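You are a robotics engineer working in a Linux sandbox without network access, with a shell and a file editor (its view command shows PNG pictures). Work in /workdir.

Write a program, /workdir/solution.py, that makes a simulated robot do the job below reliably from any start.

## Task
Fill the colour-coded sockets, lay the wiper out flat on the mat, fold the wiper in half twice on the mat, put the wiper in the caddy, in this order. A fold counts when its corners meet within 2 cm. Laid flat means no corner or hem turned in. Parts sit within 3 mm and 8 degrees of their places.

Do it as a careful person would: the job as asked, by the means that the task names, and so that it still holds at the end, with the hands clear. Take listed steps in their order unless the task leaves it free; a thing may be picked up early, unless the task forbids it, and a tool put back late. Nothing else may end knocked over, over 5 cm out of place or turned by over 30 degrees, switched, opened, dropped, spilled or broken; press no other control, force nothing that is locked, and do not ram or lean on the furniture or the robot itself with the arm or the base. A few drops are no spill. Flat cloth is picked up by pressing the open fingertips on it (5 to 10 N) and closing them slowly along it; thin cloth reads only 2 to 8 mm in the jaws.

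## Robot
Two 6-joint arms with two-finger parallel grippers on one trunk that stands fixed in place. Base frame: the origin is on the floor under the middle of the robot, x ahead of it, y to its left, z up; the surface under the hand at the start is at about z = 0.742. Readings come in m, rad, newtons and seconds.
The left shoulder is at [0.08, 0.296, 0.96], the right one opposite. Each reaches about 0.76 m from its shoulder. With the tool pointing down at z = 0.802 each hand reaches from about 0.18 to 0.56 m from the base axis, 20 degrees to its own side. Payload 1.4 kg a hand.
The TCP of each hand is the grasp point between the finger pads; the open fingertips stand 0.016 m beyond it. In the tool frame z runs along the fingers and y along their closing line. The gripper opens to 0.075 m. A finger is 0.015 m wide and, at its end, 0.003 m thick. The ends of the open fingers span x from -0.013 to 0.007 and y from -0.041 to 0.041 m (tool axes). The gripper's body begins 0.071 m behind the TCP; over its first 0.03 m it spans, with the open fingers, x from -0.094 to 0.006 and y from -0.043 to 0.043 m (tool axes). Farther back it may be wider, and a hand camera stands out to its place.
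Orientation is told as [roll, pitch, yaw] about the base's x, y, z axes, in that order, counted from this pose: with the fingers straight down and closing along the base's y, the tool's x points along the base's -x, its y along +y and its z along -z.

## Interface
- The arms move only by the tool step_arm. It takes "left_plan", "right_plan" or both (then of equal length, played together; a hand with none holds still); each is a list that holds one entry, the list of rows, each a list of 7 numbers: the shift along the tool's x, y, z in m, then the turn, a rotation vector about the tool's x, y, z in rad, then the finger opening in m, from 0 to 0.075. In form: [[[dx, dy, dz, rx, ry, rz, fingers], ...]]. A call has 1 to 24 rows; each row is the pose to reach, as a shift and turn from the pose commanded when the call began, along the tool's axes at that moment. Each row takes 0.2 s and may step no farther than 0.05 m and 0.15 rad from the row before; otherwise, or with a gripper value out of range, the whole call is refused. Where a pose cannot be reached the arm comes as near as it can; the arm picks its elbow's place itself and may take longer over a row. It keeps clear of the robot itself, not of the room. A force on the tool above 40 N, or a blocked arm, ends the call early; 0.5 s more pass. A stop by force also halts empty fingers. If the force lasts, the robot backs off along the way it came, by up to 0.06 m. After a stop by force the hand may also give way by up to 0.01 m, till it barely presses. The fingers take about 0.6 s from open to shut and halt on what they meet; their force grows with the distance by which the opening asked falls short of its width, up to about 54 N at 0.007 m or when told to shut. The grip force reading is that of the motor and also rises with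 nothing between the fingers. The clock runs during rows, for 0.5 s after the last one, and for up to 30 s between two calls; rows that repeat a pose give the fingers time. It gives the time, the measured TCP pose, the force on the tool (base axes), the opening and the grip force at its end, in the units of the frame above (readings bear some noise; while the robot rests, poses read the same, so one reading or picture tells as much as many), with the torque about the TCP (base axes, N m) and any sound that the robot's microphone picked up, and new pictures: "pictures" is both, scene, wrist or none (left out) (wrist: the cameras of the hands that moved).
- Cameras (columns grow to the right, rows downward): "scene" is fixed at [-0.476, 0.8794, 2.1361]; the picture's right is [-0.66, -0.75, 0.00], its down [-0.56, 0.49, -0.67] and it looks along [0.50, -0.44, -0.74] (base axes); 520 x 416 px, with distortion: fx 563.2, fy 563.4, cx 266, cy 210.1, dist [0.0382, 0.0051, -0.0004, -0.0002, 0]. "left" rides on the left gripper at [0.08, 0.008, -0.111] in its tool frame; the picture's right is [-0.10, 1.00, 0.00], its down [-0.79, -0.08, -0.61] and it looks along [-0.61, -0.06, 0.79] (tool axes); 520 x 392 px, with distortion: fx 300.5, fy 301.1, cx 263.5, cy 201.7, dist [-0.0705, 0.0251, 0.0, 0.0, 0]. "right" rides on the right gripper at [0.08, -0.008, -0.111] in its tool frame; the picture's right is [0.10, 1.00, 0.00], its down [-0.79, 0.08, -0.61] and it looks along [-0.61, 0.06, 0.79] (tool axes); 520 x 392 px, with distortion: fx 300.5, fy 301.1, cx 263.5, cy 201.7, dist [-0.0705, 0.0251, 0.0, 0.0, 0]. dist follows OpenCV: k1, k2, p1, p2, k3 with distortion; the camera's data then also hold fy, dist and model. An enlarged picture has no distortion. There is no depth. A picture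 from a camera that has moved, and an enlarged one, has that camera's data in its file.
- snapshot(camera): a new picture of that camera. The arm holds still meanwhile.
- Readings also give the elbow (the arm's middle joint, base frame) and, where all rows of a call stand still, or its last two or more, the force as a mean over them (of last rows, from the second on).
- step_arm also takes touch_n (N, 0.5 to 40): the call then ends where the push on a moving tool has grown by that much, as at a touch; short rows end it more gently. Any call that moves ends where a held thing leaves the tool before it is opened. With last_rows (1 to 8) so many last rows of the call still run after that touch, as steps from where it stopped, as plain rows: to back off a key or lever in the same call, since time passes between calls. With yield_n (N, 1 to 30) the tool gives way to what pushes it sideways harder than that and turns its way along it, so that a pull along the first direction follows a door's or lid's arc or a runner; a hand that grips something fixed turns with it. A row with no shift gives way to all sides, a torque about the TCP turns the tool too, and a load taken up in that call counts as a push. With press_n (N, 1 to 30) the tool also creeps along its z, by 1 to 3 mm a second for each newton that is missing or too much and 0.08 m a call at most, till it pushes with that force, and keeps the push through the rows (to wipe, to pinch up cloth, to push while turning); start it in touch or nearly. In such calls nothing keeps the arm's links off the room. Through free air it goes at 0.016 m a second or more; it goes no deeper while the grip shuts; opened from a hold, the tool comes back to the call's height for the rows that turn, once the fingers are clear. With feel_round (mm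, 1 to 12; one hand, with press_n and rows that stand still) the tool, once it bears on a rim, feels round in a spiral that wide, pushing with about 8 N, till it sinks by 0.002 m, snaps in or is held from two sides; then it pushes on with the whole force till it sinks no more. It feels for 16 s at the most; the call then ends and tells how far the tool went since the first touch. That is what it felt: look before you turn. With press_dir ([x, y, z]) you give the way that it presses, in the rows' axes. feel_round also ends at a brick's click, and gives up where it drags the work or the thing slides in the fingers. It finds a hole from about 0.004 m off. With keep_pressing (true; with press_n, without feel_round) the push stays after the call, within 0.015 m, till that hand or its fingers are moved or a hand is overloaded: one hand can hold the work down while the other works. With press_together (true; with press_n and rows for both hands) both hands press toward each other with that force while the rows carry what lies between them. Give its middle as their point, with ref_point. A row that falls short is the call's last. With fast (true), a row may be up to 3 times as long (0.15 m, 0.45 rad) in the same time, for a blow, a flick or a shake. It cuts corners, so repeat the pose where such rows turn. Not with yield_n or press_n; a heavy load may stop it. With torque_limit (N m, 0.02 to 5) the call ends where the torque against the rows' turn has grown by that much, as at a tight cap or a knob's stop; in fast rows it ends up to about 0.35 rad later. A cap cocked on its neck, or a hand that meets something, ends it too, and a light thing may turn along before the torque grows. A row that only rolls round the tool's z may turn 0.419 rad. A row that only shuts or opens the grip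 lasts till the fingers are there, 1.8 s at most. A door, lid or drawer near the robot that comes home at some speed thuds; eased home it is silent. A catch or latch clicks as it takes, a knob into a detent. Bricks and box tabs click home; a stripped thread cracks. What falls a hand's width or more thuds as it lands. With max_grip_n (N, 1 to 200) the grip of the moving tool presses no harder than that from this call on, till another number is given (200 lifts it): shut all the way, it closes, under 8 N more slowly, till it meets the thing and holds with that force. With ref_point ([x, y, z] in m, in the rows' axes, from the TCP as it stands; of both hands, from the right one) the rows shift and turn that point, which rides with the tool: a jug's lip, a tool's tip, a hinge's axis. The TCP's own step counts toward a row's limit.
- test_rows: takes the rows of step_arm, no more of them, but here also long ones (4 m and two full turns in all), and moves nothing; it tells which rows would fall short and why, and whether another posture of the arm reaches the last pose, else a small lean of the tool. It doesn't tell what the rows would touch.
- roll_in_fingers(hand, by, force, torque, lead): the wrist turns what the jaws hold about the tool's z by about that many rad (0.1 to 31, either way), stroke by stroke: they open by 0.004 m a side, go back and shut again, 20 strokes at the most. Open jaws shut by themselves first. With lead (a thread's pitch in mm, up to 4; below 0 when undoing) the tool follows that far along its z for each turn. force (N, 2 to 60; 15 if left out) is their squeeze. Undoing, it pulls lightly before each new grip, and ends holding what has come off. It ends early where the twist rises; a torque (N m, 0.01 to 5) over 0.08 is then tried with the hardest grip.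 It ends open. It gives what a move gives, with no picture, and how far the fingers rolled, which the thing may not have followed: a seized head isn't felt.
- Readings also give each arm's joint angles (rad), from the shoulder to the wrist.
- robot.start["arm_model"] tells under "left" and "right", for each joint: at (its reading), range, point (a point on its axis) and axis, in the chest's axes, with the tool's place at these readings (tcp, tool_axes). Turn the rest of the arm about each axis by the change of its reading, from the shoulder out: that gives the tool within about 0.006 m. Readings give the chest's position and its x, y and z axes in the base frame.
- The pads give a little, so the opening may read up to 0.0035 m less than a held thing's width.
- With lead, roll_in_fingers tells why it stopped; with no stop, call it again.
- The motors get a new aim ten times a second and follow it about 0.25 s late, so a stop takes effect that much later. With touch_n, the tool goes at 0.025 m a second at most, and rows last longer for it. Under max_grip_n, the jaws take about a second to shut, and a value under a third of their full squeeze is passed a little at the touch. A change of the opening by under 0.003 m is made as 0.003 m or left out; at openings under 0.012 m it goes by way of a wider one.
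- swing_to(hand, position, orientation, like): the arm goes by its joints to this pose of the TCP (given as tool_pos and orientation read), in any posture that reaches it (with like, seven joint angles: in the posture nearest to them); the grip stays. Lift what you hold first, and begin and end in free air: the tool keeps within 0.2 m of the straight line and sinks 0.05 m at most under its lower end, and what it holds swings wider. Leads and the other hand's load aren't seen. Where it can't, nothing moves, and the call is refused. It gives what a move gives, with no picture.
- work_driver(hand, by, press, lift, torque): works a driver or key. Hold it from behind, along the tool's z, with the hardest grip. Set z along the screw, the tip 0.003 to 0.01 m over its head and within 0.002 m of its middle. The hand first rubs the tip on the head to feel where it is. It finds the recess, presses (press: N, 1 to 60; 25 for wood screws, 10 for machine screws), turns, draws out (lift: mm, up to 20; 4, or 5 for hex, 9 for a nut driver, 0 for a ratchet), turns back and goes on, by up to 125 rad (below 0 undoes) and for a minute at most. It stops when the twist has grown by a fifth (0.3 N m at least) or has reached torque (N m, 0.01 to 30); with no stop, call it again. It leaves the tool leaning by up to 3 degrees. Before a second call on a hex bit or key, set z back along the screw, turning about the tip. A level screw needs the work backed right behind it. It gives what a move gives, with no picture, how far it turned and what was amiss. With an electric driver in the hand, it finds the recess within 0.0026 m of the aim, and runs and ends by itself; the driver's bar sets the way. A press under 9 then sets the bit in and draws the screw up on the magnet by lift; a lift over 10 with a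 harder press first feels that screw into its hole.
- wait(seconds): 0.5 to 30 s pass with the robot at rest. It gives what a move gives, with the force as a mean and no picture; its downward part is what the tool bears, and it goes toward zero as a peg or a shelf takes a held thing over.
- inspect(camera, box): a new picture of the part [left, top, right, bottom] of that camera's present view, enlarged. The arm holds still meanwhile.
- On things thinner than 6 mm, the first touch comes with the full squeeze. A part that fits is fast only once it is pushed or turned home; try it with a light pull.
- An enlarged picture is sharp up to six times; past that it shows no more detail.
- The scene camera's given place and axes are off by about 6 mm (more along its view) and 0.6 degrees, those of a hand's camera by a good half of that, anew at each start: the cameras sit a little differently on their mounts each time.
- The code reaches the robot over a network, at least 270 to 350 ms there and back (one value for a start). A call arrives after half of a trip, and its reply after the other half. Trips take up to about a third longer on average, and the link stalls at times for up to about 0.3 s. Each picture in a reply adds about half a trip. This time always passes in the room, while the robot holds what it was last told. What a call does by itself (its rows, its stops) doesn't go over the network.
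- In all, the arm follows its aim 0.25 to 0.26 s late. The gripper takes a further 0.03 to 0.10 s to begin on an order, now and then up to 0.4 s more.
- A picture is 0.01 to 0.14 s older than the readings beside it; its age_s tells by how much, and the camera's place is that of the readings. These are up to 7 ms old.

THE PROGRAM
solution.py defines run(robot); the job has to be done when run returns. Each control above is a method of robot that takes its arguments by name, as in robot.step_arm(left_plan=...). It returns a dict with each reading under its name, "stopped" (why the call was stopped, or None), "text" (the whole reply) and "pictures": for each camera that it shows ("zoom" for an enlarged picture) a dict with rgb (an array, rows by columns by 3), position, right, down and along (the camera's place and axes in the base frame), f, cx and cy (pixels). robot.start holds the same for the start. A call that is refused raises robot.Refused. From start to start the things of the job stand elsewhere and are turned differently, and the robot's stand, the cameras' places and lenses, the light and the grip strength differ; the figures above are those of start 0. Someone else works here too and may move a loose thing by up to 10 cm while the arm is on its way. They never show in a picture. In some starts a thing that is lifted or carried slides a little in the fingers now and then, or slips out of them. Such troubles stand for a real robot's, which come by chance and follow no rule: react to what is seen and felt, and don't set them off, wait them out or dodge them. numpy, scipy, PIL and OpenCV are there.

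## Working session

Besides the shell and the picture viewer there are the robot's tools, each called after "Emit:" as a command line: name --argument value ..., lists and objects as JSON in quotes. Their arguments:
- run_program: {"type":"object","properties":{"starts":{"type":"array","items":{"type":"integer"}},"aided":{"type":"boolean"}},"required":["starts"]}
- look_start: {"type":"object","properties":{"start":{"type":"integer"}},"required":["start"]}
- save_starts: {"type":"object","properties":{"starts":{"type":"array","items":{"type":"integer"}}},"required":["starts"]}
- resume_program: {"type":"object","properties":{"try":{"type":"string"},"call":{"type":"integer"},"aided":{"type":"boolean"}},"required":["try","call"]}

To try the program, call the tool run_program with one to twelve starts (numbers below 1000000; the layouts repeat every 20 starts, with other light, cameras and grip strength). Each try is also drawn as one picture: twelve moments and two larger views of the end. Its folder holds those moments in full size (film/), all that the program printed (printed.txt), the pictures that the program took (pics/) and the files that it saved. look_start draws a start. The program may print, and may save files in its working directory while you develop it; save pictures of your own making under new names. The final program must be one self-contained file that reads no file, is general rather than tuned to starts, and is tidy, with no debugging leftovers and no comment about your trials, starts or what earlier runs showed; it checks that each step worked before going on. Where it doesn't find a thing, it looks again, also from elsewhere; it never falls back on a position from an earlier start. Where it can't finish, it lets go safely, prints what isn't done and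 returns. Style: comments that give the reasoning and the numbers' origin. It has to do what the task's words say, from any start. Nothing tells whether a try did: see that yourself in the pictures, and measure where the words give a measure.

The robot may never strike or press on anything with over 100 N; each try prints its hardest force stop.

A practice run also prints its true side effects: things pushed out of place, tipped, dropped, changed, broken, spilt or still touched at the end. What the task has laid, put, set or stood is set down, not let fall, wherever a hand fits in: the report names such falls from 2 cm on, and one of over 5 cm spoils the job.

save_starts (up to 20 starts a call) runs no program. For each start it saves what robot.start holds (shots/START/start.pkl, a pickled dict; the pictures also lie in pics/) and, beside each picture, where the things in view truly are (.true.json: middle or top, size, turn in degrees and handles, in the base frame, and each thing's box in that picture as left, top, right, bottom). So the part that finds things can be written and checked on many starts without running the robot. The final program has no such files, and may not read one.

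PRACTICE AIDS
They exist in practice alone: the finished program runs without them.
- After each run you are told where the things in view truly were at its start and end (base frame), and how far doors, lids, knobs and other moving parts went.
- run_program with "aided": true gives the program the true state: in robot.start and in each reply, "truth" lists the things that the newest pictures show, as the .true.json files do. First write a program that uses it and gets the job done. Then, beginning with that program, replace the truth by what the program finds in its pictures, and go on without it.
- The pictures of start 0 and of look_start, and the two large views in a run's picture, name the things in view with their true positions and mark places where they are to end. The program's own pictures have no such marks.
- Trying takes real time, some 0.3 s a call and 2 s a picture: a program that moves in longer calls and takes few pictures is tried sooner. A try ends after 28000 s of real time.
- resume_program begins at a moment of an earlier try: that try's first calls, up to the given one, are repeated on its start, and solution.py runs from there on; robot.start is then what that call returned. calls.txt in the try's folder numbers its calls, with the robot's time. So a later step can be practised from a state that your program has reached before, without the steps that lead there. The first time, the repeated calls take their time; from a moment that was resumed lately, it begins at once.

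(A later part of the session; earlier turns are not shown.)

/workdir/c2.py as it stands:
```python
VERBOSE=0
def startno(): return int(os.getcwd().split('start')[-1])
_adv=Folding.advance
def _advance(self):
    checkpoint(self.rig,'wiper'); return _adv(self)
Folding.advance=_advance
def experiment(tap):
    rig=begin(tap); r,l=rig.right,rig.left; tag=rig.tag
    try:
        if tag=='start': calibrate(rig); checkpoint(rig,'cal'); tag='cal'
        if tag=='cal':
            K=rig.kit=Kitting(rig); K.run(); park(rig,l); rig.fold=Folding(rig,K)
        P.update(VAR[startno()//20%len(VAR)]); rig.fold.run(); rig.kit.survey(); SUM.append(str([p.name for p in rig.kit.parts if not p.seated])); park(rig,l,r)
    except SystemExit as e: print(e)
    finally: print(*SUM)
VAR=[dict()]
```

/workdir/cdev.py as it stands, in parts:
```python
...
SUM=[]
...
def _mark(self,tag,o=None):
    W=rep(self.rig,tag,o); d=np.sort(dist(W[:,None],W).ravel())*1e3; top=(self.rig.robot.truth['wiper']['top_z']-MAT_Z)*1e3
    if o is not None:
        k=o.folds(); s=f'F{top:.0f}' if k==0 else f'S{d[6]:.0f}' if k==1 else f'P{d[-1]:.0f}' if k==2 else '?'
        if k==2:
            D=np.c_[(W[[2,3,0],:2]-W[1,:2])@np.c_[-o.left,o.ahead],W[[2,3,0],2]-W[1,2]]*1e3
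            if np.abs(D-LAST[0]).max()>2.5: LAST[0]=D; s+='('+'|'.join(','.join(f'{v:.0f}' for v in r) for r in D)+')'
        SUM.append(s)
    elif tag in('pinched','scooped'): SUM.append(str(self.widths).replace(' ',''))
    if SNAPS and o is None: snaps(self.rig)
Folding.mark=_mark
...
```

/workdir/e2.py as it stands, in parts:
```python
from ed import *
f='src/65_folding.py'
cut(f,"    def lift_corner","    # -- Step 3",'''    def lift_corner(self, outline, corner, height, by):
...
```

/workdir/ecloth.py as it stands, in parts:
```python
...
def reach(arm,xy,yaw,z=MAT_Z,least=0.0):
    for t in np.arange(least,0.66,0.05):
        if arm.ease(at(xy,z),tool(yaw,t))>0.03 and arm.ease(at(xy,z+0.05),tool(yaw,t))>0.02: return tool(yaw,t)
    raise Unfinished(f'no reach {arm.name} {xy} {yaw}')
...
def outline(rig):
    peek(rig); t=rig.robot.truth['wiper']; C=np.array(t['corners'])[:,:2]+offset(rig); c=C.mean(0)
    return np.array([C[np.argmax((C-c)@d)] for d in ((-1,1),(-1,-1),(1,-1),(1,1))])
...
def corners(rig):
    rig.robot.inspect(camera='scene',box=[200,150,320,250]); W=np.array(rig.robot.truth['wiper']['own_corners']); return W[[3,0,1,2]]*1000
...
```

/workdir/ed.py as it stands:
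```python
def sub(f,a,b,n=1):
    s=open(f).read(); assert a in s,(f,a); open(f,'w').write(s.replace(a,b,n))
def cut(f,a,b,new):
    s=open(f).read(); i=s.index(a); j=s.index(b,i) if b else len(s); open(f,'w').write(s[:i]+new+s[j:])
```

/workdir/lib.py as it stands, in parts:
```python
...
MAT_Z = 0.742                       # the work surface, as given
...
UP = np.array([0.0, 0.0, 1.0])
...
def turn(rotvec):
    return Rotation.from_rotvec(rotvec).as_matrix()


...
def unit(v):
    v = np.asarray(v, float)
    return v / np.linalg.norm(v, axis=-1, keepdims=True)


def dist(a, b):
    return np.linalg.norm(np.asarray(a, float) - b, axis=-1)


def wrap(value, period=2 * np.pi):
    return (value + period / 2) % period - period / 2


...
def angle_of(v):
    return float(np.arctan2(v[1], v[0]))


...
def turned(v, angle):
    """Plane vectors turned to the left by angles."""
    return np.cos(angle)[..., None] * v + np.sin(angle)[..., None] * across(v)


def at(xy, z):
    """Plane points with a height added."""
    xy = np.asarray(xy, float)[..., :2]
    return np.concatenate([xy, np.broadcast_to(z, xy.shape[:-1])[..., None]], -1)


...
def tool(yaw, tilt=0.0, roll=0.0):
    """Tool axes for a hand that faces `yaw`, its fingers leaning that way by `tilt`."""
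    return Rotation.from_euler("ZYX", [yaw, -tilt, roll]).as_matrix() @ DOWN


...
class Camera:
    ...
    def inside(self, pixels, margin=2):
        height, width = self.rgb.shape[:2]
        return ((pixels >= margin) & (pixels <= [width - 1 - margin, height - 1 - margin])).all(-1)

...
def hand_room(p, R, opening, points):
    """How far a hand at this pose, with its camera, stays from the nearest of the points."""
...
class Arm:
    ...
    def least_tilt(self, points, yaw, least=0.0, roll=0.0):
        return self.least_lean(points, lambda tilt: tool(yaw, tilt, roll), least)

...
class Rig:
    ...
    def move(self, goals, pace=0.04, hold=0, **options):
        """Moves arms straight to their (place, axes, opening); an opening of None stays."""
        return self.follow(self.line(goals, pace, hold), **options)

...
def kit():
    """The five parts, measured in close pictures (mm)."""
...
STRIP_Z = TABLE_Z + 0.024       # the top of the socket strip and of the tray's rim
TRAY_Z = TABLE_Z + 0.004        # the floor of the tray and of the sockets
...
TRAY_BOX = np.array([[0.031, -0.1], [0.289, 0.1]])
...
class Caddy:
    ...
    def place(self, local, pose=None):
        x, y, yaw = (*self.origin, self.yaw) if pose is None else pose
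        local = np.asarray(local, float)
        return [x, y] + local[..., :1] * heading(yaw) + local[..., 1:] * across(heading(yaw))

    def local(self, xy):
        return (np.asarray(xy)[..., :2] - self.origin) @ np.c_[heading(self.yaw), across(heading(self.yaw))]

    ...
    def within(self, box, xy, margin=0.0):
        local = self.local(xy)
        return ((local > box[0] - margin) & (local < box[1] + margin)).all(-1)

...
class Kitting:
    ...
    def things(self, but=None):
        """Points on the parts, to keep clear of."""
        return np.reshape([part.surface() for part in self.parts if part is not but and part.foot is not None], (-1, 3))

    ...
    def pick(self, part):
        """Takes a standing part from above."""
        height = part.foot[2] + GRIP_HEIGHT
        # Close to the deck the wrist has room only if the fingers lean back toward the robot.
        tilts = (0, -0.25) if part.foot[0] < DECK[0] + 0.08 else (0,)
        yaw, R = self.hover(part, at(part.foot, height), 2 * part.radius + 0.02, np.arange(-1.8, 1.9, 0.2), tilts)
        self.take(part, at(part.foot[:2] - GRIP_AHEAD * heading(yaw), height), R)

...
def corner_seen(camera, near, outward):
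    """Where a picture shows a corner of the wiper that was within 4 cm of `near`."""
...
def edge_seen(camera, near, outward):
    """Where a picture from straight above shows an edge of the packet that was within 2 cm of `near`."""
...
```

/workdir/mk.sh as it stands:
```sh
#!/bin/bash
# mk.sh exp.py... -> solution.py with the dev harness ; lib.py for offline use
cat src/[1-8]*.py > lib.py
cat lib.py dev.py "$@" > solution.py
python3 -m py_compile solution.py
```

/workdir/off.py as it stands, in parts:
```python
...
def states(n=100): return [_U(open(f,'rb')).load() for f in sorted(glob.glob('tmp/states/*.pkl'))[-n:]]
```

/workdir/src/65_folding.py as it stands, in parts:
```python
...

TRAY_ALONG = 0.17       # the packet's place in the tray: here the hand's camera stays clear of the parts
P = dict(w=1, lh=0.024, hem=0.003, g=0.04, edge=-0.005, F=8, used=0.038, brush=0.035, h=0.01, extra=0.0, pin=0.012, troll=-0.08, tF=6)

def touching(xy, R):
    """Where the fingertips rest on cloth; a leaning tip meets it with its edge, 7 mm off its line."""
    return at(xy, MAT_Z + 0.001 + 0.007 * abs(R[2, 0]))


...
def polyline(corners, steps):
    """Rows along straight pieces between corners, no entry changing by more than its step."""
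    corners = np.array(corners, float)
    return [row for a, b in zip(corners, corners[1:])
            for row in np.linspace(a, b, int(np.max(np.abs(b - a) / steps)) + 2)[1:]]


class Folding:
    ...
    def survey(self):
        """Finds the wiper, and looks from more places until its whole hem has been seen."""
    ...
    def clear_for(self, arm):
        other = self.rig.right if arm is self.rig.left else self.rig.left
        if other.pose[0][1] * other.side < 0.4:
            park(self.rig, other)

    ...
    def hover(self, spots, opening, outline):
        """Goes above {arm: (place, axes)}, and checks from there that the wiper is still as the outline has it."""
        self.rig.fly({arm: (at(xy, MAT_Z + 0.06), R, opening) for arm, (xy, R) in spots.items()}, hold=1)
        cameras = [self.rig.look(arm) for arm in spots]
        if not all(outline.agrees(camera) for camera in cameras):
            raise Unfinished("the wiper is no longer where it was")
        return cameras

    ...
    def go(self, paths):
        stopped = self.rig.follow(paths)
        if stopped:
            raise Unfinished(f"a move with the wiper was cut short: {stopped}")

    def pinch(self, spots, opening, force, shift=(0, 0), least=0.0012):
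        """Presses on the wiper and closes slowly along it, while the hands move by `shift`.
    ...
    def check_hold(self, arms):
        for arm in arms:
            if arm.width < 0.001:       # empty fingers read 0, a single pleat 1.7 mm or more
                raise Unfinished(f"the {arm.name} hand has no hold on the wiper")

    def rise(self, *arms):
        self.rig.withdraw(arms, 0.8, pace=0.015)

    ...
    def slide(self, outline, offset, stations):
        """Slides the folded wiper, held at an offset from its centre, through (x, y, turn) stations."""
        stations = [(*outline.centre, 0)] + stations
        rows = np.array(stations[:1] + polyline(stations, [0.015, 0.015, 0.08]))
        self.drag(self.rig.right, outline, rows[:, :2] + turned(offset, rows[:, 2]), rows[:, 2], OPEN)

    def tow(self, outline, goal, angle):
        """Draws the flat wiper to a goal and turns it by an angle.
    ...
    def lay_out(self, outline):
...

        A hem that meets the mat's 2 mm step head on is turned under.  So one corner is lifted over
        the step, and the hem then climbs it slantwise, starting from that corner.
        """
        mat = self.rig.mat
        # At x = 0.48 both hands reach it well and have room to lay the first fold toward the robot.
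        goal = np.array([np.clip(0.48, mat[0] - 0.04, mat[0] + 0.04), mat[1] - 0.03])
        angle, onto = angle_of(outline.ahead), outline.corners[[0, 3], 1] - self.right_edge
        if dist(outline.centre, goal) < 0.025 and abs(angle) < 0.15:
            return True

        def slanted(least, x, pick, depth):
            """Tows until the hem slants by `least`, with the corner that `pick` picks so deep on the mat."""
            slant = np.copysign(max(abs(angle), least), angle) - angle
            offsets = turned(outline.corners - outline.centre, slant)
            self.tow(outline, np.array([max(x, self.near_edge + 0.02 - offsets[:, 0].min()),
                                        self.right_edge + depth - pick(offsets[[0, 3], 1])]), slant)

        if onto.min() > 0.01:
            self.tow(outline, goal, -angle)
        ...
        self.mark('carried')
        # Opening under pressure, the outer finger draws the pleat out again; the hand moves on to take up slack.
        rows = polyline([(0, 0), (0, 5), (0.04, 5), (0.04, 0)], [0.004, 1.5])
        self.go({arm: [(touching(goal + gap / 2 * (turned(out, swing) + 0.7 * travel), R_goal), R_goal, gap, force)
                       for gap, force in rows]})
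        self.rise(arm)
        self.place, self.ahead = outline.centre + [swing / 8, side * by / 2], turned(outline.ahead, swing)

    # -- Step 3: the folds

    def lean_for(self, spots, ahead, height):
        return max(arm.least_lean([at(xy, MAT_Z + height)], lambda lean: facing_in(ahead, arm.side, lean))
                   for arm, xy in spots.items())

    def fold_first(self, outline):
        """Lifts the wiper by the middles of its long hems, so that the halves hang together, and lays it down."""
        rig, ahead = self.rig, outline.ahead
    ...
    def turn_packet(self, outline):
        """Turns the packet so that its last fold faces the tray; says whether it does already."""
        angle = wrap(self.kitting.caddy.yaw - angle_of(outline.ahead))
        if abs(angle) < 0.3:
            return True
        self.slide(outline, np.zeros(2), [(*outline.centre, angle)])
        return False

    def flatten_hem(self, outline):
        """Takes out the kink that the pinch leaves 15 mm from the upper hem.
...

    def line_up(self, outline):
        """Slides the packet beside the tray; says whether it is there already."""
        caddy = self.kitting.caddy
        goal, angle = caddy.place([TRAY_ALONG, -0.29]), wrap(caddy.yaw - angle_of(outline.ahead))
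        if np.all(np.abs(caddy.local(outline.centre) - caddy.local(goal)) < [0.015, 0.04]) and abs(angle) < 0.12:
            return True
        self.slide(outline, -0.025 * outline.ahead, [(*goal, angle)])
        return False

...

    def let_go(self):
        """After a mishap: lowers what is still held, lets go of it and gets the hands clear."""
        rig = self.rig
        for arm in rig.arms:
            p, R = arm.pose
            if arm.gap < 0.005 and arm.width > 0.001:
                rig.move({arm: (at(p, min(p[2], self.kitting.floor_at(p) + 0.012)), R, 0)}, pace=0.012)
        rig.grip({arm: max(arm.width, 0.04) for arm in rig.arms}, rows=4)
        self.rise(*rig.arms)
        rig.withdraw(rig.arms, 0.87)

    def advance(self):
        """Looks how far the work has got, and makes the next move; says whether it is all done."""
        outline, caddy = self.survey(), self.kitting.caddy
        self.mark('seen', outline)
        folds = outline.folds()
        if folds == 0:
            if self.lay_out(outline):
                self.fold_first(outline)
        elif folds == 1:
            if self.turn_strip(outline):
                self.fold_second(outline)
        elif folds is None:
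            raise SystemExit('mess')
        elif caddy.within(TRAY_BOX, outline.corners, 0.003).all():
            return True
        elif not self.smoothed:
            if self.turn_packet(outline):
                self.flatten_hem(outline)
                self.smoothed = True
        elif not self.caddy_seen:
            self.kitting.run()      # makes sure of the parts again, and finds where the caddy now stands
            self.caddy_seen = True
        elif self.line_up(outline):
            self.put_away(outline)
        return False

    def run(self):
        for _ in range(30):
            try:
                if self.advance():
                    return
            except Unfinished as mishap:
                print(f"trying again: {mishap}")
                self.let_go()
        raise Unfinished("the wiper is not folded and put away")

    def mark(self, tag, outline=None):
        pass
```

```bash
cd /workdir && cat > e3.py <<'E'
from ed import *
f='src/65_folding.py'
cut(f,"        def slanted(","    # -- Step 3",'''        # The far corner leads if it is the nearer to the mat, unless it would have to be lifted out of reach.
        end = 1 if angle > 0 and (onto[1] > 0.004 or mat[0] < 0.5) else -1

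        def slanted(least, x, pick, depth):
            """Tows until the hem slants by `least`, with the corner that `pick` picks so deep on the mat."""
            slant = end * max(end * angle, least) - angle
            offsets = turned(outline.corners - outline.centre, slant)
            self.tow(outline, np.array([max(x, self.near_edge + 0.02 - offsets[:, 0].min()),
                                        self.right_edge + depth - pick(offsets[[0, 3], 1])]), slant)

        # Drawn by its near corner, the wiper swings toward the table's edge; by its far one, out of reach.
        x = self.near_edge + 0.21 if end > 0 else goal[0]
        if onto.min() > 0.01:
            self.tow(outline, goal, -angle)
        elif onto.max() > 0.06:         # there is room for the fingers on the mat
            slanted(max(abs(angle), 0.3) + 0.1, outline.centre[0], min, 0.04)
        elif onto.max() > 0.004:
            slanted(0.3, outline.centre[0], max, 0.095)
        elif onto.max() < -0.06 or end * angle < 0.05 or end * (outline.centre[0] - x) > 0.04:
            slanted(0.15, x, max, -0.025)
        else:
            self.lift_corner(outline, end, 0.07 - onto.max())
        return False

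    def lift_corner(self, outline, end, by):
        """Pinches up the near (-1) or far (1) left corner, and lays it down again farther to the left."""
        arm, left, yaw = self.rig.right, outline.left, angle_of(outline.ahead)
        corner, inset = outline.corners[3 * (end > 0)], 0.022 * end * outline.ahead + 0.027 * left
        swing = 2.5 * end * by      # rad a metre: see tow
        R = tool(yaw, max(arm.least_tilt([at(corner - inset + [0, k * by], MAT_Z + z) for z in (0, 0.06)], yaw + k * swing)
                          for k in (0, 1)))
        camera, = self.hover({arm: (corner - inset, R)}, 0.04, outline)
        xy = corner_seen(camera, corner, unit(inset)) - inset
        self.pinch({arm: (xy, R)}, 0.04, 7, -0.02 * left)
        start = xy - 0.02 * left
        goal, R_goal = start + [0, by], turn(swing * UP) @ R
        rows = polyline([(*start, 0.004, 0), (*start, 0.024, 0), (*(goal - [0, 0.01]), 0.024, swing), (*goal, 0.014, swing),
                         (*goal, 0.004, swing)], [0.01, 0.01, 0.008, 0.1])
        self.go({arm: [(at(row, MAT_Z + row[2]), turn(row[3] * UP) @ R, 0) for row in rows]})
        # Opening under pressure, the outer finger draws the pleat out again; the hand moves on to take up slack.
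        rows = polyline([(0, 0), (0, 5), (0.04, 5), (0.04, 0)], [0.004, 1.5])
        self.go({arm: [(touching(goal + gap / 2 * (turned(left, swing) + [0, 0.7]), R_goal), R_goal, gap, force)
                       for gap, force in rows]})
        self.rise(arm)
        self.place, self.ahead = outline.centre + [swing / 8, by / 2], turned(outline.ahead, swing)

''')
sub(f,"        if dist(outline.centre, goal) < 0.025 and abs(angle) < 0.15:\n            return True\n\n","        if dist(outline.centre, goal) < 0.025 and abs(angle) < 0.15:\n            return True\n")
sub(f,"TRAY_ALONG = 0.17       # the packet's place in the tray: here the hand's camera stays clear of the parts\n","")
sub(f,"w=1, lh=0.024, ","")
cut(f,"    def line_up","    def let_go",'''    def tray_plan(self):
        """How far along the tray the packet is to lie, and the hand's tilts on the mat and in the tray.

        A tilted hand reaches farther, but its camera then hangs low over the parts in their sockets.
        """
        arm, caddy, options = self.rig.left, self.kitting.caddy, []
        for along in np.arange(0.13, 0.195, 0.01):      # the packet then has a centimetre to spare at each end
            def tilt(aside, least):
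                return arm.least_tilt([at(caddy.place([along, aside]), MAT_Z + z) for z in (0, 0.04)], caddy.yaw, least)

            first = tilt(-0.195, 0)
            last = tilt(0.075, max(first - 0.2, 0))     # more would twist the packet
            room = min(hand_room(at(caddy.place([along, aside]), z), tool(caddy.yaw, last), 0.03, self.kitting.things())
                       for aside, z in ((-0.08, STRIP_Z), (-0.04, STRIP_Z), (0, STRIP_Z), (0.04, TRAY_Z + 0.01), (0.07, TRAY_Z + 0.006)))
            options.append((min(room, 0.02) - 0.04 * first - 0.1 * abs(along - 0.15), along, first, last))
        return max(options)[1:]

    def line_up(self, outline):
        """Slides the packet beside the tray; says whether it is there already."""
        caddy = self.kitting.caddy
        goal, angle = caddy.place([self.tray_plan()[0], -0.245]), wrap(caddy.yaw - angle_of(outline.ahead))
        if np.all(np.abs(caddy.local(outline.centre) - caddy.local(goal)) < [0.015, 0.02]) and abs(angle) < 0.12:
            return True
        self.slide(outline, -0.025 * outline.ahead, [(*goal, angle)])
        return False

    def put_away(self, outline):
        """Takes the packet by its last fold, draws it over the tray's rim, and lays it down inside."""
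        rig, arm, caddy = self.rig, self.rig.left, self.kitting.caddy
        along, first, last = self.tray_plan()
        pin = P['pin'] + 0.002 * self.scoops
        self.scoops += 1
        left, yaw, opening = outline.left, angle_of(outline.ahead), pin + 0.012
        fold = outline.corners[[0, 3]].mean(0)
        first = arm.least_tilt([at(fold - 0.015 * left, MAT_Z + z) for z in (0, 0.06)], yaw, first, P['troll'])
        R = tool(yaw, first, P['troll'])
        self.clear_for(arm)
        camera, = self.hover({arm: (fold, R)}, opening, outline)
        start = edge_seen(camera, fold, left) - pin * left
        self.pinch({arm: (start + opening / 2 * left, R)}, opening, P['tF'], -(opening / 2 + P['extra']) * left, least=0.002)
        self.mark(f'scooped')

        def clear(p, R, gap):
            """The pose, raised until the hand keeps off the parts."""
            while hand_room(p, R, gap, self.kitting.things()) < 0.008:
                p = p + 0.002 * UP
            return p, R, gap

        # Rows are (x, y, z, yaw, tilt).  The fold passes 14 mm above the rim.
        way = [(*start, MAT_Z + 0.008, yaw, first), (*(start + 0.015 * left), MAT_Z + 0.02, yaw, first)] + [
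            (*caddy.place([along, aside]), z, caddy.yaw, tilt) for aside, z, tilt in (
                (-0.135, STRIP_Z + 0.014, first), (-0.05, STRIP_Z + 0.014, last), (0.07 - pin, TRAY_Z + 0.01, last))]
        self.caddy_seen = False
        self.go({arm: [clear(row[:3], tool(*row[3:]), 0) for row in polyline(way, [0.012, 0.012, 0.01, 0.05, 0.05])]})
        self.mark(f'in {along:.2f} {first:.2f} {last:.2f}')
        self.check_hold([arm])
        p, R = at(caddy.place([along, 0.088 - pin]), TRAY_Z + 0.01), tool(caddy.yaw, last)
        rig.move({arm: clear(p, R, 0.036)}, pace=0.006, hold=2)
        self.rise(arm)
        self.place = caddy.place([along, 0])

''')
cut(f,"        elif caddy.within(TRAY_BOX","    def run",'''        elif not self.smoothed:
            if self.turn_packet(outline):
                self.flatten_hem(outline)
                self.smoothed = True
        else:
            if not self.caddy_seen:
                self.kitting.run()      # makes sure of the parts again, and finds where the caddy now stands
                self.caddy_seen = True
            if caddy.within(TRAY_BOX, outline.corners, 0.008).all():
                return True
            if self.line_up(outline):
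                self.put_away(outline)
        return False

''')
sub('cdev.py',"elif tag in('pinched','scooped'): SUM.append(str(self.widths).replace(' ',''))","elif tag in('pinched','scooped'): SUM.append(str(self.widths).replace(' ',''))\n    elif tag[:3]=='in ': SUM.append(tag)")
sub('c2.py',"rig.fold.run(); rig.kit.survey(); SUM.append(str([p.name for p in rig.kit.parts if not p.seated])); park","rig.fold.run(); park")
sub(f,"for _ in range(30):","for _ in range(22):")
E
python3 e3.py && ./mk.sh cdev.py c2.py; python3 - <<'E'
from off import *
rig=states(5)[-1][0]
for mx,my in ((.42,-.12),(.47,-.12),(.47,-.02),(.52,-.12),(.52,-.07),(.52,-.02),(.57,-.02)):
    K=Kitting(rig); c=K.caddy; c.origin=np.array([mx-.092,my+.345])
    for k,p in zip(range(-2,3),K.parts): p.foot,p.axis=at(c.place([0,k*.04]),TRAY_Z),UP
    a,f,l=Folding(rig,K).tray_plan(); print(mx,my,np.round([a,f,l,hand_room(at(c.place([a,.07]),TRAY_Z+.01),tool(0,l),.03,K.things())],3))
E
```

```text
0.42 -0.12 [0.13  0.    0.    0.053]
0.47 -0.12 [0.14  0.225 0.025 0.055]
0.47 -0.02 [0.13  0.    0.    0.053]
0.52 -0.12 [0.13  0.375 0.175 0.028]
0.52 -0.07 [0.14  0.3   0.175 0.032]
0.52 -0.02 [0.14  0.225 0.175 0.032]
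0.57 -0.02 [0.19  0.6   0.55  0.021]
```

```bash
cd /workdir && sed -i 's/min(room, 0.02) - 0.04 \* first/min(room, 0.02) - 0.1 * first/' src/65_folding.py && ./mk.sh cdev.py c2.py
```

```text
(no output)
```

Emit:
run_program --starts '[0,1,4,5,8,9,11,12,13,17,18,19]' --aided true

```text
start 0: the program ran to its end; ended at 634 s after 398 calls; force stops 0; side effects: none; picture: runs/103_start0/film.png
truly, at the start (base frame, m): oil dropper middle [0.234, 0.334, 0.782], turned 131.0 degrees; tip brush middle [0.233, 0.413, 0.776], turned 118.0 degrees; green gauge middle [0.215, 0.179, 0.773], turned -56.0 degrees; red gauge middle [0.249, 0.243, 0.773], turned -59.0 degrees; wax stick middle [0.323, 0.478, 0.771], turned -139.0 degrees; wiper middle [0.451, -0.362, 0.742], its own corners [[0.273, -0.248, 0.744], [0.298, -0.513, 0.742], [0.635, -0.481, 0.741], [0.603, -0.205, 0.743]], 99% lying open; mat top [0.42, -0.07, 0.742], turned -90.0 degrees; caddy top [0.488, 0.275, 0.744], turned -90.0 degrees; caddy middle [0.46, 0.275, 0.752], turned -90.0 degrees
truly, at the end (base frame, m): oil dropper middle [0.349, 0.353, 0.786], turned 158.0 degrees; tip brush middle [0.351, 0.313, 0.78], turned 141.0 degrees; green gauge middle [0.352, 0.273, 0.776], turned -77.0 degrees; red gauge middle [0.353, 0.233, 0.776], turned 24.0 degrees; wax stick middle [0.354, 0.193, 0.774], turned -143.0 degrees; wiper middle [0.493, 0.27, 0.748], its own corners [[0.588, 0.23, 0.753], [0.581, 0.222, 0.745], [0.584, 0.223, 0.747], [0.59, 0.227, 0.752]], 26% lying open; mat top [0.42, -0.07, 0.742], turned -90.0 degrees; caddy top [0.512, 0.278, 0.744], turned -88.0 degrees; caddy middle [0.484, 0.277, 0.752], turned -88.0 degrees
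truly, parts that move: spares box lid flap turns from 90 (shut) to 0 (open) degrees: 0 at the start, 0 to 0 on the way, 0 at the end
trying again: the caddy is no longer where it was
F8 F3 S8 S7 S6 [3.6,7.0] P18(-0,3,2|2,5,17|-0,2,18) P18 P14(-1,3,1|11,5,7|9,2,8) P14 [3.4] in 0.13 0.00 0.00 P13(-0,3,2|-3,10,7|-6,9,8)

start 1: the program ran to its end; ended at 537 s after 334 calls; force stops 0; side effects: none; picture: runs/103_start1/film.png
truly, at the start (base frame, m): oil dropper middle [0.465, 0.4, 0.782], turned 36.0 degrees; tip brush middle [0.326, 0.24, 0.776], turned -17.0 degrees; green gauge middle [0.323, 0.188, 0.773], turned 18.0 degrees; red gauge middle [0.338, 0.142, 0.773], turned 11.0 degrees; wax stick middle [0.365, 0.359, 0.771], turned 67.0 degrees; wiper middle [0.492, -0.408, 0.742], its own corners [[0.289, -0.349, 0.742], [0.388, -0.597, 0.742], [0.702, -0.471, 0.741], [0.594, -0.214, 0.743]], 99% lying open; mat top [0.52, -0.12, 0.742], turned -90.0 degrees; caddy top [0.588, 0.225, 0.744], turned -90.0 degrees; caddy middle [0.56, 0.225, 0.752], turned -90.0 degrees
truly, at the end (base frame, m): oil dropper middle [0.427, 0.304, 0.786], turned 65.0 degrees; tip brush middle [0.428, 0.264, 0.78], turned 9.0 degrees; green gauge middle [0.427, 0.225, 0.776], turned 103.0 degrees; red gauge middle [0.428, 0.184, 0.776], turned 97.0 degrees; wax stick middle [0.427, 0.144, 0.774], turned 62.0 degrees; wiper middle [0.566, 0.217, 0.748], its own corners [[0.646, 0.156, 0.753], [0.648, 0.154, 0.745], [0.65, 0.154, 0.747], [0.647, 0.15, 0.754]], 26% lying open; mat top [0.52, -0.12, 0.742], turned -90.0 degrees; caddy top [0.588, 0.225, 0.744], turned -90.0 degrees; caddy middle [0.56, 0.225, 0.752], turned -90.0 degrees
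truly, parts that move: spares box lid flap turns from 90 (shut) to 0 (open) degrees: 0 at the start, 0 to 0 on the way, 0 at the end
F8 F2 F3 S6 S7 [3.8,3.8] P17(1,3,2|5,-3,16|0,-5,15) P17 P16(1,2,1|14,-3,8|9,-5,8) P17 [3.4] in 0.14 0.38 0.17 P10(0,2,2|4,-1,9|-2,-2,8)

start 4: the program ran to its end; ended at 592 s after 373 calls; force stops 0; side effects: none; picture: runs/103_start4/film.png
truly, at the start (base frame, m): oil dropper middle [0.351, 0.219, 0.782], turned -93.0 degrees; tip brush middle [0.422, 0.38, 0.776], turned -21.0 degrees; green gauge middle [0.35, 0.3, 0.773], turned 33.0 degrees; red gauge middle [0.314, 0.163, 0.773], turned -167.0 degrees; wax stick middle [0.316, 0.418, 0.771], turned 86.0 degrees; wiper middle [0.536, -0.504, 0.741], its own corners [[0.338, -0.429, 0.742], [0.418, -0.684, 0.742], [0.74, -0.583, 0.741], [0.652, -0.319, 0.743]], 99% lying open; mat top [0.52, -0.12, 0.742], turned -90.0 degrees; caddy top [0.588, 0.225, 0.744], turned -90.0 degrees; caddy middle [0.56, 0.225, 0.752], turned -90.0 degrees
truly, at the end (base frame, m): oil dropper middle [0.428, 0.305, 0.786], turned -64.0 degrees; tip brush middle [0.429, 0.264, 0.78], turned -2.0 degrees; green gauge middle [0.428, 0.224, 0.776], turned 19.0 degrees; red gauge middle [0.428, 0.184, 0.776], turned -153.0 degrees; wax stick middle [0.428, 0.144, 0.774], turned 81.0 degrees; wiper middle [0.55, 0.209, 0.747], its own corners [[0.629, 0.146, 0.754], [0.62, 0.134, 0.745], [0.622, 0.134, 0.747], [0.628, 0.138, 0.756]], 26% lying open; mat top [0.52, -0.12, 0.742], turned -90.0 degrees; caddy top [0.588, 0.225, 0.744], turned -90.0 degrees; caddy middle [0.56, 0.225, 0.752], turned -90.0 degrees
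truly, parts that move: spares box lid flap turns from 90 (shut) to 0 (open) degrees: 0 at the start, 0 to 0 on the way, 0 at the end
F8 F2 F3 F2 F3 S7 S6 [3.9,6.1] P29(1,3,2|-11,8,16|-20,1,21) P29 P13(2,3,2|-1,7,10|-5,5,11) P13 [3.3] in 0.13 0.30 0.10 P17(-0,2,2|-5,8,11|-13,8,9)

start 5: the program ran to its end; ended at 545 s after 347 calls; force stops 0; side effects: none; picture: runs/103_start5/film.png
truly, at the start (base frame, m): oil dropper middle [0.352, 0.379, 0.782], turned -99.0 degrees; tip brush middle [0.363, 0.277, 0.776], turned -134.0 degrees; green gauge middle [0.36, 0.222, 0.773], turned -116.0 degrees; red gauge middle [0.427, 0.397, 0.773], turned 33.0 degrees; wax stick middle [0.338, 0.131, 0.771], turned -56.0 degrees; wiper middle [0.518, -0.472, 0.742], its own corners [[0.388, -0.305, 0.745], [0.323, -0.563, 0.742], [0.651, -0.646, 0.741], [0.714, -0.375, 0.741]], 99% lying open; mat top [0.52, -0.12, 0.742], turned -90.0 degrees; caddy top [0.588, 0.225, 0.744], turned -90.0 degrees; caddy middle [0.56, 0.225, 0.752], turned -90.0 degrees
truly, at the end (base frame, m): oil dropper middle [0.428, 0.304, 0.786], turned -71.0 degrees; tip brush middle [0.428, 0.264, 0.78], turned -116.0 degrees; green gauge middle [0.427, 0.225, 0.776], turned -108.0 degrees; red gauge middle [0.428, 0.184, 0.776], turned 63.0 degrees; wax stick middle [0.429, 0.145, 0.774], turned -61.0 degrees; wiper middle [0.553, 0.201, 0.748], its own corners [[0.631, 0.142, 0.757], [0.622, 0.124, 0.745], [0.626, 0.125, 0.746], [0.626, 0.127, 0.758]], 26% lying open; mat top [0.52, -0.12, 0.742], turned -90.0 degrees; caddy top [0.588, 0.225, 0.744], turned -90.0 degrees; caddy middle [0.56, 0.225, 0.752], turned -90.0 degrees
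F8 F5 F3 F5 S7 S7 S7 [3.8,3.8] P27(1,2,2|-4,-0,17|-18,-6,19) P24(1,2,2|-3,0,17|-14,-6,19) P14(1,2,2|4,-0,13|-1,-3,11) P14 [5.5] in 0.13 0.38 0.17 P23(-1,4,1|-3,4,13|-19,7,12)

start 8: the program ran to its end; ended at 507 s after 325 calls; force stops 0; side effects: none; picture: runs/103_start8/film.png
truly, at the start (base frame, m): oil dropper middle [0.349, 0.432, 0.782], turned 120.0 degrees; tip brush middle [0.327, 0.147, 0.776], turned -83.0 degrees; green gauge middle [0.431, 0.418, 0.773], turned 163.0 degrees; red gauge middle [0.324, 0.371, 0.773], turned 39.0 degrees; wax stick middle [0.345, 0.293, 0.771], turned -27.0 degrees; wiper middle [0.506, -0.387, 0.742], its own corners [[0.34, -0.255, 0.744], [0.339, -0.522, 0.742], [0.676, -0.524, 0.741], [0.674, -0.246, 0.743]], 99% lying open; mat top [0.52, -0.12, 0.742], turned -90.0 degrees; caddy top [0.588, 0.225, 0.744], turned -90.0 degrees; caddy middle [0.56, 0.225, 0.752], turned -90.0 degrees
truly, at the end (base frame, m): oil dropper middle [0.428, 0.304, 0.786], turned 150.0 degrees; tip brush middle [0.428, 0.264, 0.78], turned -71.0 degrees; green gauge middle [0.428, 0.224, 0.776], turned 139.0 degrees; red gauge middle [0.428, 0.184, 0.776], turned 91.0 degrees; wax stick middle [0.428, 0.144, 0.774], turned -33.0 degrees; wiper middle [0.558, 0.214, 0.748], its own corners [[0.631, 0.148, 0.752], [0.63, 0.14, 0.745], [0.631, 0.139, 0.747], [0.629, 0.139, 0.759]], 25% lying open; mat top [0.52, -0.12, 0.742], turned -90.0 degrees; caddy top [0.588, 0.225, 0.744], turned -90.0 degrees; caddy middle [0.56, 0.225, 0.752], turned -90.0 degrees
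truly, parts that move: spares box lid flap turns from 90 (shut) to 0 (open) degrees: 0 at the start, 0 to 0 on the way, 0 at the end
F8 F3 S7 S7 S7 [4.6,3.7] P19(1,3,2|1,0,19|-7,-4,16) P19 P16(1,2,2|8,-0,14|-0,-1,7) P17 [2.2] in 0.14 0.45 0.25 P14(1,1,2|1,-1,14|-8,-0,7)

start 9: the program ran to its end; ended at 517 s after 331 calls; force stops 0; side effects: none; picture: runs/103_start9/film.png
truly, at the start (base frame, m): oil dropper middle [0.262, 0.407, 0.782], turned 38.0 degrees; tip brush middle [0.276, 0.184, 0.776], turned 167.0 degrees; green gauge middle [0.277, 0.276, 0.773], turned 56.0 degrees; red gauge middle [0.284, 0.132, 0.773], turned 52.0 degrees; wax stick middle [0.342, 0.405, 0.771], turned -91.0 degrees; wiper middle [0.468, -0.446, 0.742], its own corners [[0.275, -0.359, 0.742], [0.339, -0.618, 0.742], [0.667, -0.537, 0.741], [0.595, -0.268, 0.743]], 99% lying open; mat top [0.47, -0.12, 0.742], turned -90.0 degrees; caddy top [0.538, 0.225, 0.744], turned -90.0 degrees; caddy middle [0.51, 0.225, 0.752], turned -90.0 degrees
truly, at the end (base frame, m): oil dropper middle [0.377, 0.304, 0.786], turned 67.0 degrees; tip brush middle [0.378, 0.265, 0.78], turned -173.0 degrees; green gauge middle [0.378, 0.224, 0.776], turned 68.0 degrees; red gauge middle [0.378, 0.184, 0.776], turned 138.0 degrees; wax stick middle [0.377, 0.145, 0.774], turned -96.0 degrees; wiper middle [0.511, 0.216, 0.748], its own corners [[0.585, 0.153, 0.759], [0.586, 0.145, 0.745], [0.589, 0.145, 0.747], [0.587, 0.148, 0.759]], 26% lying open; mat top [0.47, -0.12, 0.742], turned -90.0 degrees; caddy top [0.538, 0.225, 0.744], turned -90.0 degrees; caddy middle [0.51, 0.225, 0.752], turned -90.0 degrees
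truly, parts that move: spares box lid flap turns from 90 (shut) to 0 (open) degrees: 0 at the start, 0 to 0 on the way, 0 at the end
F7 F3 F2 F3 S8 S8 [4.3,3.9] P23(1,2,2|-2,-1,18|-9,-10,19) P23 P15(1,2,2|6,-1,13|3,-8,12) P15 [4.3] in 0.14 0.22 0.02 P16(-0,3,2|-3,1,14|-8,-2,14)

start 11: the program ran to its end; ended at 834 s after 495 calls; force stops 0; side effects: none; picture: runs/103_start11/film.png
truly, at the start (base frame, m): oil dropper middle [0.296, 0.458, 0.782], turned 135.0 degrees; tip brush middle [0.296, 0.29, 0.776], turned 40.0 degrees; green gauge middle [0.285, 0.353, 0.773], turned -71.0 degrees; red gauge middle [0.377, 0.485, 0.773], turned -61.0 degrees; wax stick middle [0.456, 0.438, 0.771], turned -56.0 degrees; wiper middle [0.389, -0.453, 0.741], its own corners [[0.229, -0.315, 0.742], [0.217, -0.582, 0.74], [0.554, -0.597, 0.741], [0.561, -0.319, 0.741]], 99% lying open; mat top [0.47, -0.07, 0.742], turned -90.0 degrees; caddy top [0.538, 0.275, 0.744], turned -90.0 degrees; caddy middle [0.51, 0.275, 0.752], turned -90.0 degrees
truly, at the end (base frame, m): oil dropper middle [0.373, 0.366, 0.786], turned 166.0 degrees; tip brush middle [0.376, 0.326, 0.78], turned 70.0 degrees; green gauge middle [0.377, 0.286, 0.776], turned -82.0 degrees; red gauge middle [0.38, 0.246, 0.776], turned -28.0 degrees; wax stick middle [0.382, 0.206, 0.774], turned -58.0 degrees; wiper middle [0.517, 0.259, 0.749], its own corners [[0.593, 0.212, 0.756], [0.594, 0.194, 0.766], [0.595, 0.195, 0.768], [0.589, 0.198, 0.774]], 26% lying open; mat top [0.47, -0.07, 0.742], turned -90.0 degrees; caddy top [0.538, 0.296, 0.744], turned -87.0 degrees; caddy middle [0.51, 0.294, 0.752], turned -87.0 degrees
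truly, parts that move: spares box lid flap turns from 90 (shut) to 0 (open) degrees: 0 at the start, 0 to 0 on the way, 0 at the end
trying again: the fingers caught too little of the wiper
trying again: the fingers caught too little of the wiper
trying again: the fingers caught too little of the wiper
trying again: the fingers caught too little of the wiper
trying again: the fingers caught too little of the wiper
trying again: the fingers caught too little of the wiper
trying again: the right hand can't reach [0.477 0.224 0.809]
trying again: the right hand can't reach [0.476 0.226 0.809]
F7 F3 F6 F5 F6 S5 S5 S5 [3.9,3.9] P24(3,1,1|-4,-2,17|-12,-6,19) P23(3,2,1|-3,-2,17|-9,-5,19) P13(3,1,2|5,-2,9|-1,-4,12) P12 P12 P12(2,2,2|3,-1,10|-4,-2,11) P12 P13 P13(3,1,2|3,-2,10|-7,-2,10) P24(3,1,1|3,-2,12|-19,5,8) P24 [2.3] in 0.14 0.07 0.00 P23(-1,1,2|-4,-5,8|-18,-1,-10) P23 P23

start 12: the program ran to its end; ended at 613 s after 386 calls; force stops 0; side effects: none; picture: runs/103_start12/film.png
truly, at the start (base frame, m): oil dropper middle [0.37, 0.428, 0.782], turned -7.0 degrees; tip brush middle [0.31, 0.383, 0.776], turned -170.0 degrees; green gauge middle [0.318, 0.448, 0.773], turned -103.0 degrees; red gauge middle [0.246, 0.38, 0.773], turned 104.0 degrees; wax stick middle [0.295, 0.314, 0.771], turned -47.0 degrees; wiper middle [0.513, -0.455, 0.741], its own corners [[0.334, -0.343, 0.742], [0.362, -0.609, 0.742], [0.698, -0.572, 0.741], [0.663, -0.296, 0.741]], 99% lying open; mat top [0.47, -0.07, 0.742], turned -90.0 degrees; caddy top [0.538, 0.275, 0.744], turned -90.0 degrees; caddy middle [0.51, 0.275, 0.752], turned -90.0 degrees
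truly, at the end (base frame, m): oil dropper middle [0.377, 0.355, 0.786], turned 21.0 degrees; tip brush middle [0.378, 0.314, 0.78], turned -142.0 degrees; green gauge middle [0.377, 0.274, 0.776], turned -71.0 degrees; red gauge middle [0.378, 0.234, 0.776], turned 144.0 degrees; wax stick middle [0.377, 0.194, 0.774], turned -41.0 degrees; wiper middle [0.501, 0.271, 0.748], its own corners [[0.573, 0.202, 0.758], [0.577, 0.203, 0.745], [0.58, 0.202, 0.747], [0.577, 0.2, 0.756]], 26% lying open; mat top [0.47, -0.07, 0.742], turned -90.0 degrees; caddy top [0.538, 0.275, 0.744], turned -90.0 degrees; caddy middle [0.51, 0.275, 0.752], turned -90.0 degrees
truly, parts that move: spares box lid flap turns from 90 (shut) to 0 (open) degrees: 0 at the start, 0 to 0 on the way, 0 at the end
F8 F2 F6 F6 F7 S9 S9 S9 [4.0,4.4] P22(2,2,2|-1,-1,17|-7,-9,19) P21 P15(1,3,2|8,-0,12|4,-6,13) P15 [4.4] in 0.13 0.15 0.00 P14(1,3,2|3,0,11|1,-4,13)

start 13: the program ran to its end; ended at 866 s after 501 calls; force stops 0; side effects: none; picture: runs/103_start13/film.png
truly, at the start (base frame, m): oil dropper middle [0.348, 0.388, 0.782], turned -39.0 degrees; tip brush middle [0.267, 0.164, 0.776], turned 2.0 degrees; green gauge middle [0.259, 0.267, 0.773], turned -45.0 degrees; red gauge middle [0.194, 0.119, 0.773], turned 40.0 degrees; wax stick middle [0.236, 0.429, 0.771], turned -58.0 degrees; wiper middle [0.437, -0.477, 0.742], its own corners [[0.231, -0.427, 0.742], [0.342, -0.67, 0.742], [0.649, -0.529, 0.741], [0.529, -0.279, 0.743]], 99% lying open; mat top [0.42, -0.12, 0.742], turned -90.0 degrees; caddy top [0.488, 0.225, 0.744], turned -90.0 degrees; caddy middle [0.46, 0.225, 0.752], turned -90.0 degrees
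truly, at the end (base frame, m): oil dropper middle [0.349, 0.301, 0.786], turned -45.0 degrees; tip brush middle [0.318, -0.022, 0.778], turned 136.0 degrees; green gauge middle [0.267, -0.09, 0.752], turned -54.0 degrees; red gauge middle [0.348, 0.181, 0.776], turned 94.0 degrees; wax stick middle [0.348, 0.141, 0.774], turned -62.0 degrees; wiper middle [0.437, -0.477, 0.742], its own corners [[0.231, -0.427, 0.742], [0.342, -0.67, 0.742], [0.649, -0.529, 0.741], [0.529, -0.279, 0.743]], 99% lying open; mat top [0.42, -0.12, 0.742], turned -90.0 degrees; caddy top [0.509, 0.221, 0.744], turned -90.0 degrees; caddy middle [0.481, 0.221, 0.752], turned -90.0 degrees; spares box lid flap middle [0.39, 0.805, 0.741], turned to 0.0 degrees (shut 90.0, open 0.0)
truly, parts that move: spares box lid flap turns from 90 (shut) to 0 (open) degrees: 0 at the start, 0 to 0 on the way, 0 at the end
trying again: the red gauge is no longer where it was
trying again: the green gauge slipped from the fingers
trying again: the green gauge slipped from the fingers
trying again: the fingers didn't close on the green gauge
trying again: the green gauge is out of reach
trying again: the green gauge is out of reach
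trying again: the tip brush has shifted too far in the fingers
trying again: the tip brush is no longer where it was
trying again: the tip brush has shifted too far in the fingers
trying again: the tip brush is no longer where it was
trying again: the tip brush is no longer where it was
trying again: a move was cut short: a row fell short
trying again: the fingers didn't close on the green gauge
trying again: a move was cut short: a row fell short

Traceback (most recent call last):
  File "solution.py", line 2069, in run
    try: experiment(tap)
         ~~~~~~~~~~^^^^^
  File "solution.py", line 2111, in experiment
    K=rig.kit=Kitting(rig); K.run(); park(rig,l); rig.fold=Folding(rig,K)
                            ~~~~~^^
  File "solution.py", line 1396, in run
    raise Unfinished("not in their sockets: " + ", ".join(part.name for part in left))
<run_path>.Unfinished: not in their sockets: green gauge, tip brush

start 17: the program ran to its end; ended at 594 s after 369 calls; force stops 0; side effects: none; picture: runs/103_start17/film.png
truly, at the start (base frame, m): oil dropper middle [0.29, 0.194, 0.782], turned 59.0 degrees; tip brush middle [0.414, 0.497, 0.776], turned -77.0 degrees; green gauge middle [0.292, 0.372, 0.773], turned -6.0 degrees; red gauge middle [0.49, 0.452, 0.773], turned -22.0 degrees; wax stick middle [0.253, 0.414, 0.771], turned 46.0 degrees; wiper middle [0.43, -0.436, 0.741], its own corners [[0.224, -0.386, 0.742], [0.335, -0.629, 0.742], [0.643, -0.488, 0.741], [0.522, -0.238, 0.743]], 99% lying open; mat top [0.47, -0.07, 0.742], turned -90.0 degrees; caddy top [0.538, 0.275, 0.744], turned -90.0 degrees; caddy middle [0.51, 0.275, 0.752], turned -90.0 degrees
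truly, at the end (base frame, m): oil dropper middle [0.378, 0.355, 0.786], turned 88.0 degrees; tip brush middle [0.377, 0.315, 0.78], turned -57.0 degrees; green gauge middle [0.377, 0.275, 0.776], turned -29.0 degrees; red gauge middle [0.378, 0.234, 0.776], turned -5.0 degrees; wax stick middle [0.377, 0.195, 0.774], turned 39.0 degrees; wiper middle [0.505, 0.268, 0.748], its own corners [[0.581, 0.2, 0.754], [0.573, 0.193, 0.745], [0.577, 0.195, 0.746], [0.574, 0.188, 0.759]], 26% lying open; mat top [0.47, -0.07, 0.742], turned -90.0 degrees; caddy top [0.538, 0.275, 0.744], turned -90.0 degrees; caddy middle [0.51, 0.275, 0.752], turned -90.0 degrees
F8 F2 F2 F3 S8 S7 [3.6,7.6] P18(-0,4,2|2,4,17|-6,2,16) P18 P18(1,4,1|10,4,14|4,3,9) P18 [2.2] in 0.14 0.15 0.00 P15(-3,4,1|5,2,14|-8,7,9)

start 18: the program ran to its end; ended at 543 s after 328 calls; force stops 0; side effects: none; picture: runs/103_start18/film.png
truly, at the start (base frame, m): oil dropper middle [0.517, 0.487, 0.782], turned 81.0 degrees; tip brush middle [0.409, 0.236, 0.776], turned 48.0 degrees; green gauge middle [0.445, 0.529, 0.773], turned 105.0 degrees; red gauge middle [0.455, 0.569, 0.773], turned 98.0 degrees; wax stick middle [0.373, 0.411, 0.771], turned -160.0 degrees; wiper middle [0.511, -0.372, 0.741], its own corners [[0.396, -0.195, 0.744], [0.309, -0.448, 0.739], [0.629, -0.556, 0.741], [0.714, -0.291, 0.741]], 99% lying open; mat top [0.57, -0.02, 0.742], turned -90.0 degrees; caddy top [0.638, 0.325, 0.744], turned -90.0 degrees
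truly, at the end (base frame, m): oil dropper middle [0.477, 0.405, 0.786], turned 41.0 degrees; tip brush middle [0.478, 0.366, 0.78], turned 59.0 degrees; green gauge middle [0.477, 0.325, 0.776], turned 90.0 degrees; red gauge middle [0.478, 0.284, 0.776], turned 58.0 degrees; wax stick middle [0.478, 0.245, 0.774], turned -166.0 degrees; wiper middle [0.578, -0.03, 0.746], its own corners [[0.658, -0.065, 0.762], [0.663, -0.076, 0.743], [0.665, -0.08, 0.744], [0.658, -0.11, 0.756]], 28% lying open; mat top [0.57, -0.02, 0.742], turned -90.0 degrees; caddy top [0.638, 0.325, 0.744], turned -90.0 degrees; caddy middle [0.61, 0.325, 0.752], turned -90.0 degrees
truly, parts that move: spares box lid flap turns from 90 (shut) to 0 (open) degrees: 0 at the start, 0 to 0 on the way, 0 at the end; spares box right lid wing turns from 90 (shut) to 0 (open) degrees: 0 at the start, 0 to 0 on the way, 0 at the end
mess
F8 F2 F4 F4 S7 S6 S6 S7 [6.5,3.7] P48(5,2,1|34,-7,13|-14,-4,18) ?

start 19: the program ran to its end; ended at 775 s after 471 calls; force stops 0; side effects: none; picture: runs/103_start19/film.png
truly, at the start (base frame, m): oil dropper middle [0.256, 0.283, 0.782], turned -114.0 degrees; tip brush middle [0.244, 0.187, 0.776], turned -59.0 degrees; green gauge middle [0.305, 0.443, 0.773], turned 87.0 degrees; red gauge middle [0.252, 0.375, 0.773], turned 92.0 degrees; wax stick middle [0.228, 0.452, 0.771], turned 92.0 degrees; wiper middle [0.401, -0.454, 0.741], its own corners [[0.279, -0.281, 0.742], [0.203, -0.537, 0.742], [0.527, -0.633, 0.741], [0.601, -0.365, 0.741]], 99% lying open; mat top [0.42, -0.07, 0.742], turned -90.0 degrees; caddy top [0.488, 0.275, 0.744], turned -90.0 degrees; caddy middle [0.46, 0.275, 0.752], turned -90.0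 degrees
truly, at the end (base frame, m): oil dropper middle [0.327, 0.355, 0.786], turned -84.0 degrees; tip brush middle [0.327, 0.315, 0.78], turned -29.0 degrees; green gauge middle [0.327, 0.275, 0.776], turned 107.0 degrees; red gauge middle [0.328, 0.235, 0.776], turned 130.0 degrees; wax stick middle [0.328, 0.195, 0.774], turned 87.0 degrees; wiper middle [0.475, 0.255, 0.748], its own corners [[0.566, 0.219, 0.756], [0.549, 0.181, 0.745], [0.552, 0.181, 0.746], [0.551, 0.182, 0.755]], 28% lying open; mat top [0.42, -0.07, 0.742], turned -90.0 degrees; caddy top [0.488, 0.276, 0.744], turned -90.0 degrees; caddy middle [0.46, 0.276, 0.752], turned -90.0 degrees
truly, parts that move: spares box lid flap turns from 90 (shut) to 0 (open) degrees: 0 at the start, 0 to 0 on the way, 0 at the end
trying again: the fingers caught too little of the wiper
trying again: the fingers caught too little of the wiper
trying again: the fingers caught too little of the wiper
trying again: the fingers caught too little of the wiper
trying again: the fingers caught too little of the wiper
F8 F4 F5 F5 F6 S5 S5 S4 [9.2,3.7] P24(1,3,2|-3,3,15|-15,5,18) P22 P21(1,3,2|1,4,11|-12,4,17) P21 P22 P22 P22 P22 P22 P23(1,3,2|-1,3,10|-15,3,17) P30(1,2,2|0,3,10|-25,8,16) [3.7] in 0.15 0.00 0.00 P43(0,3,1|-1,2,10|-38,17,11)
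```

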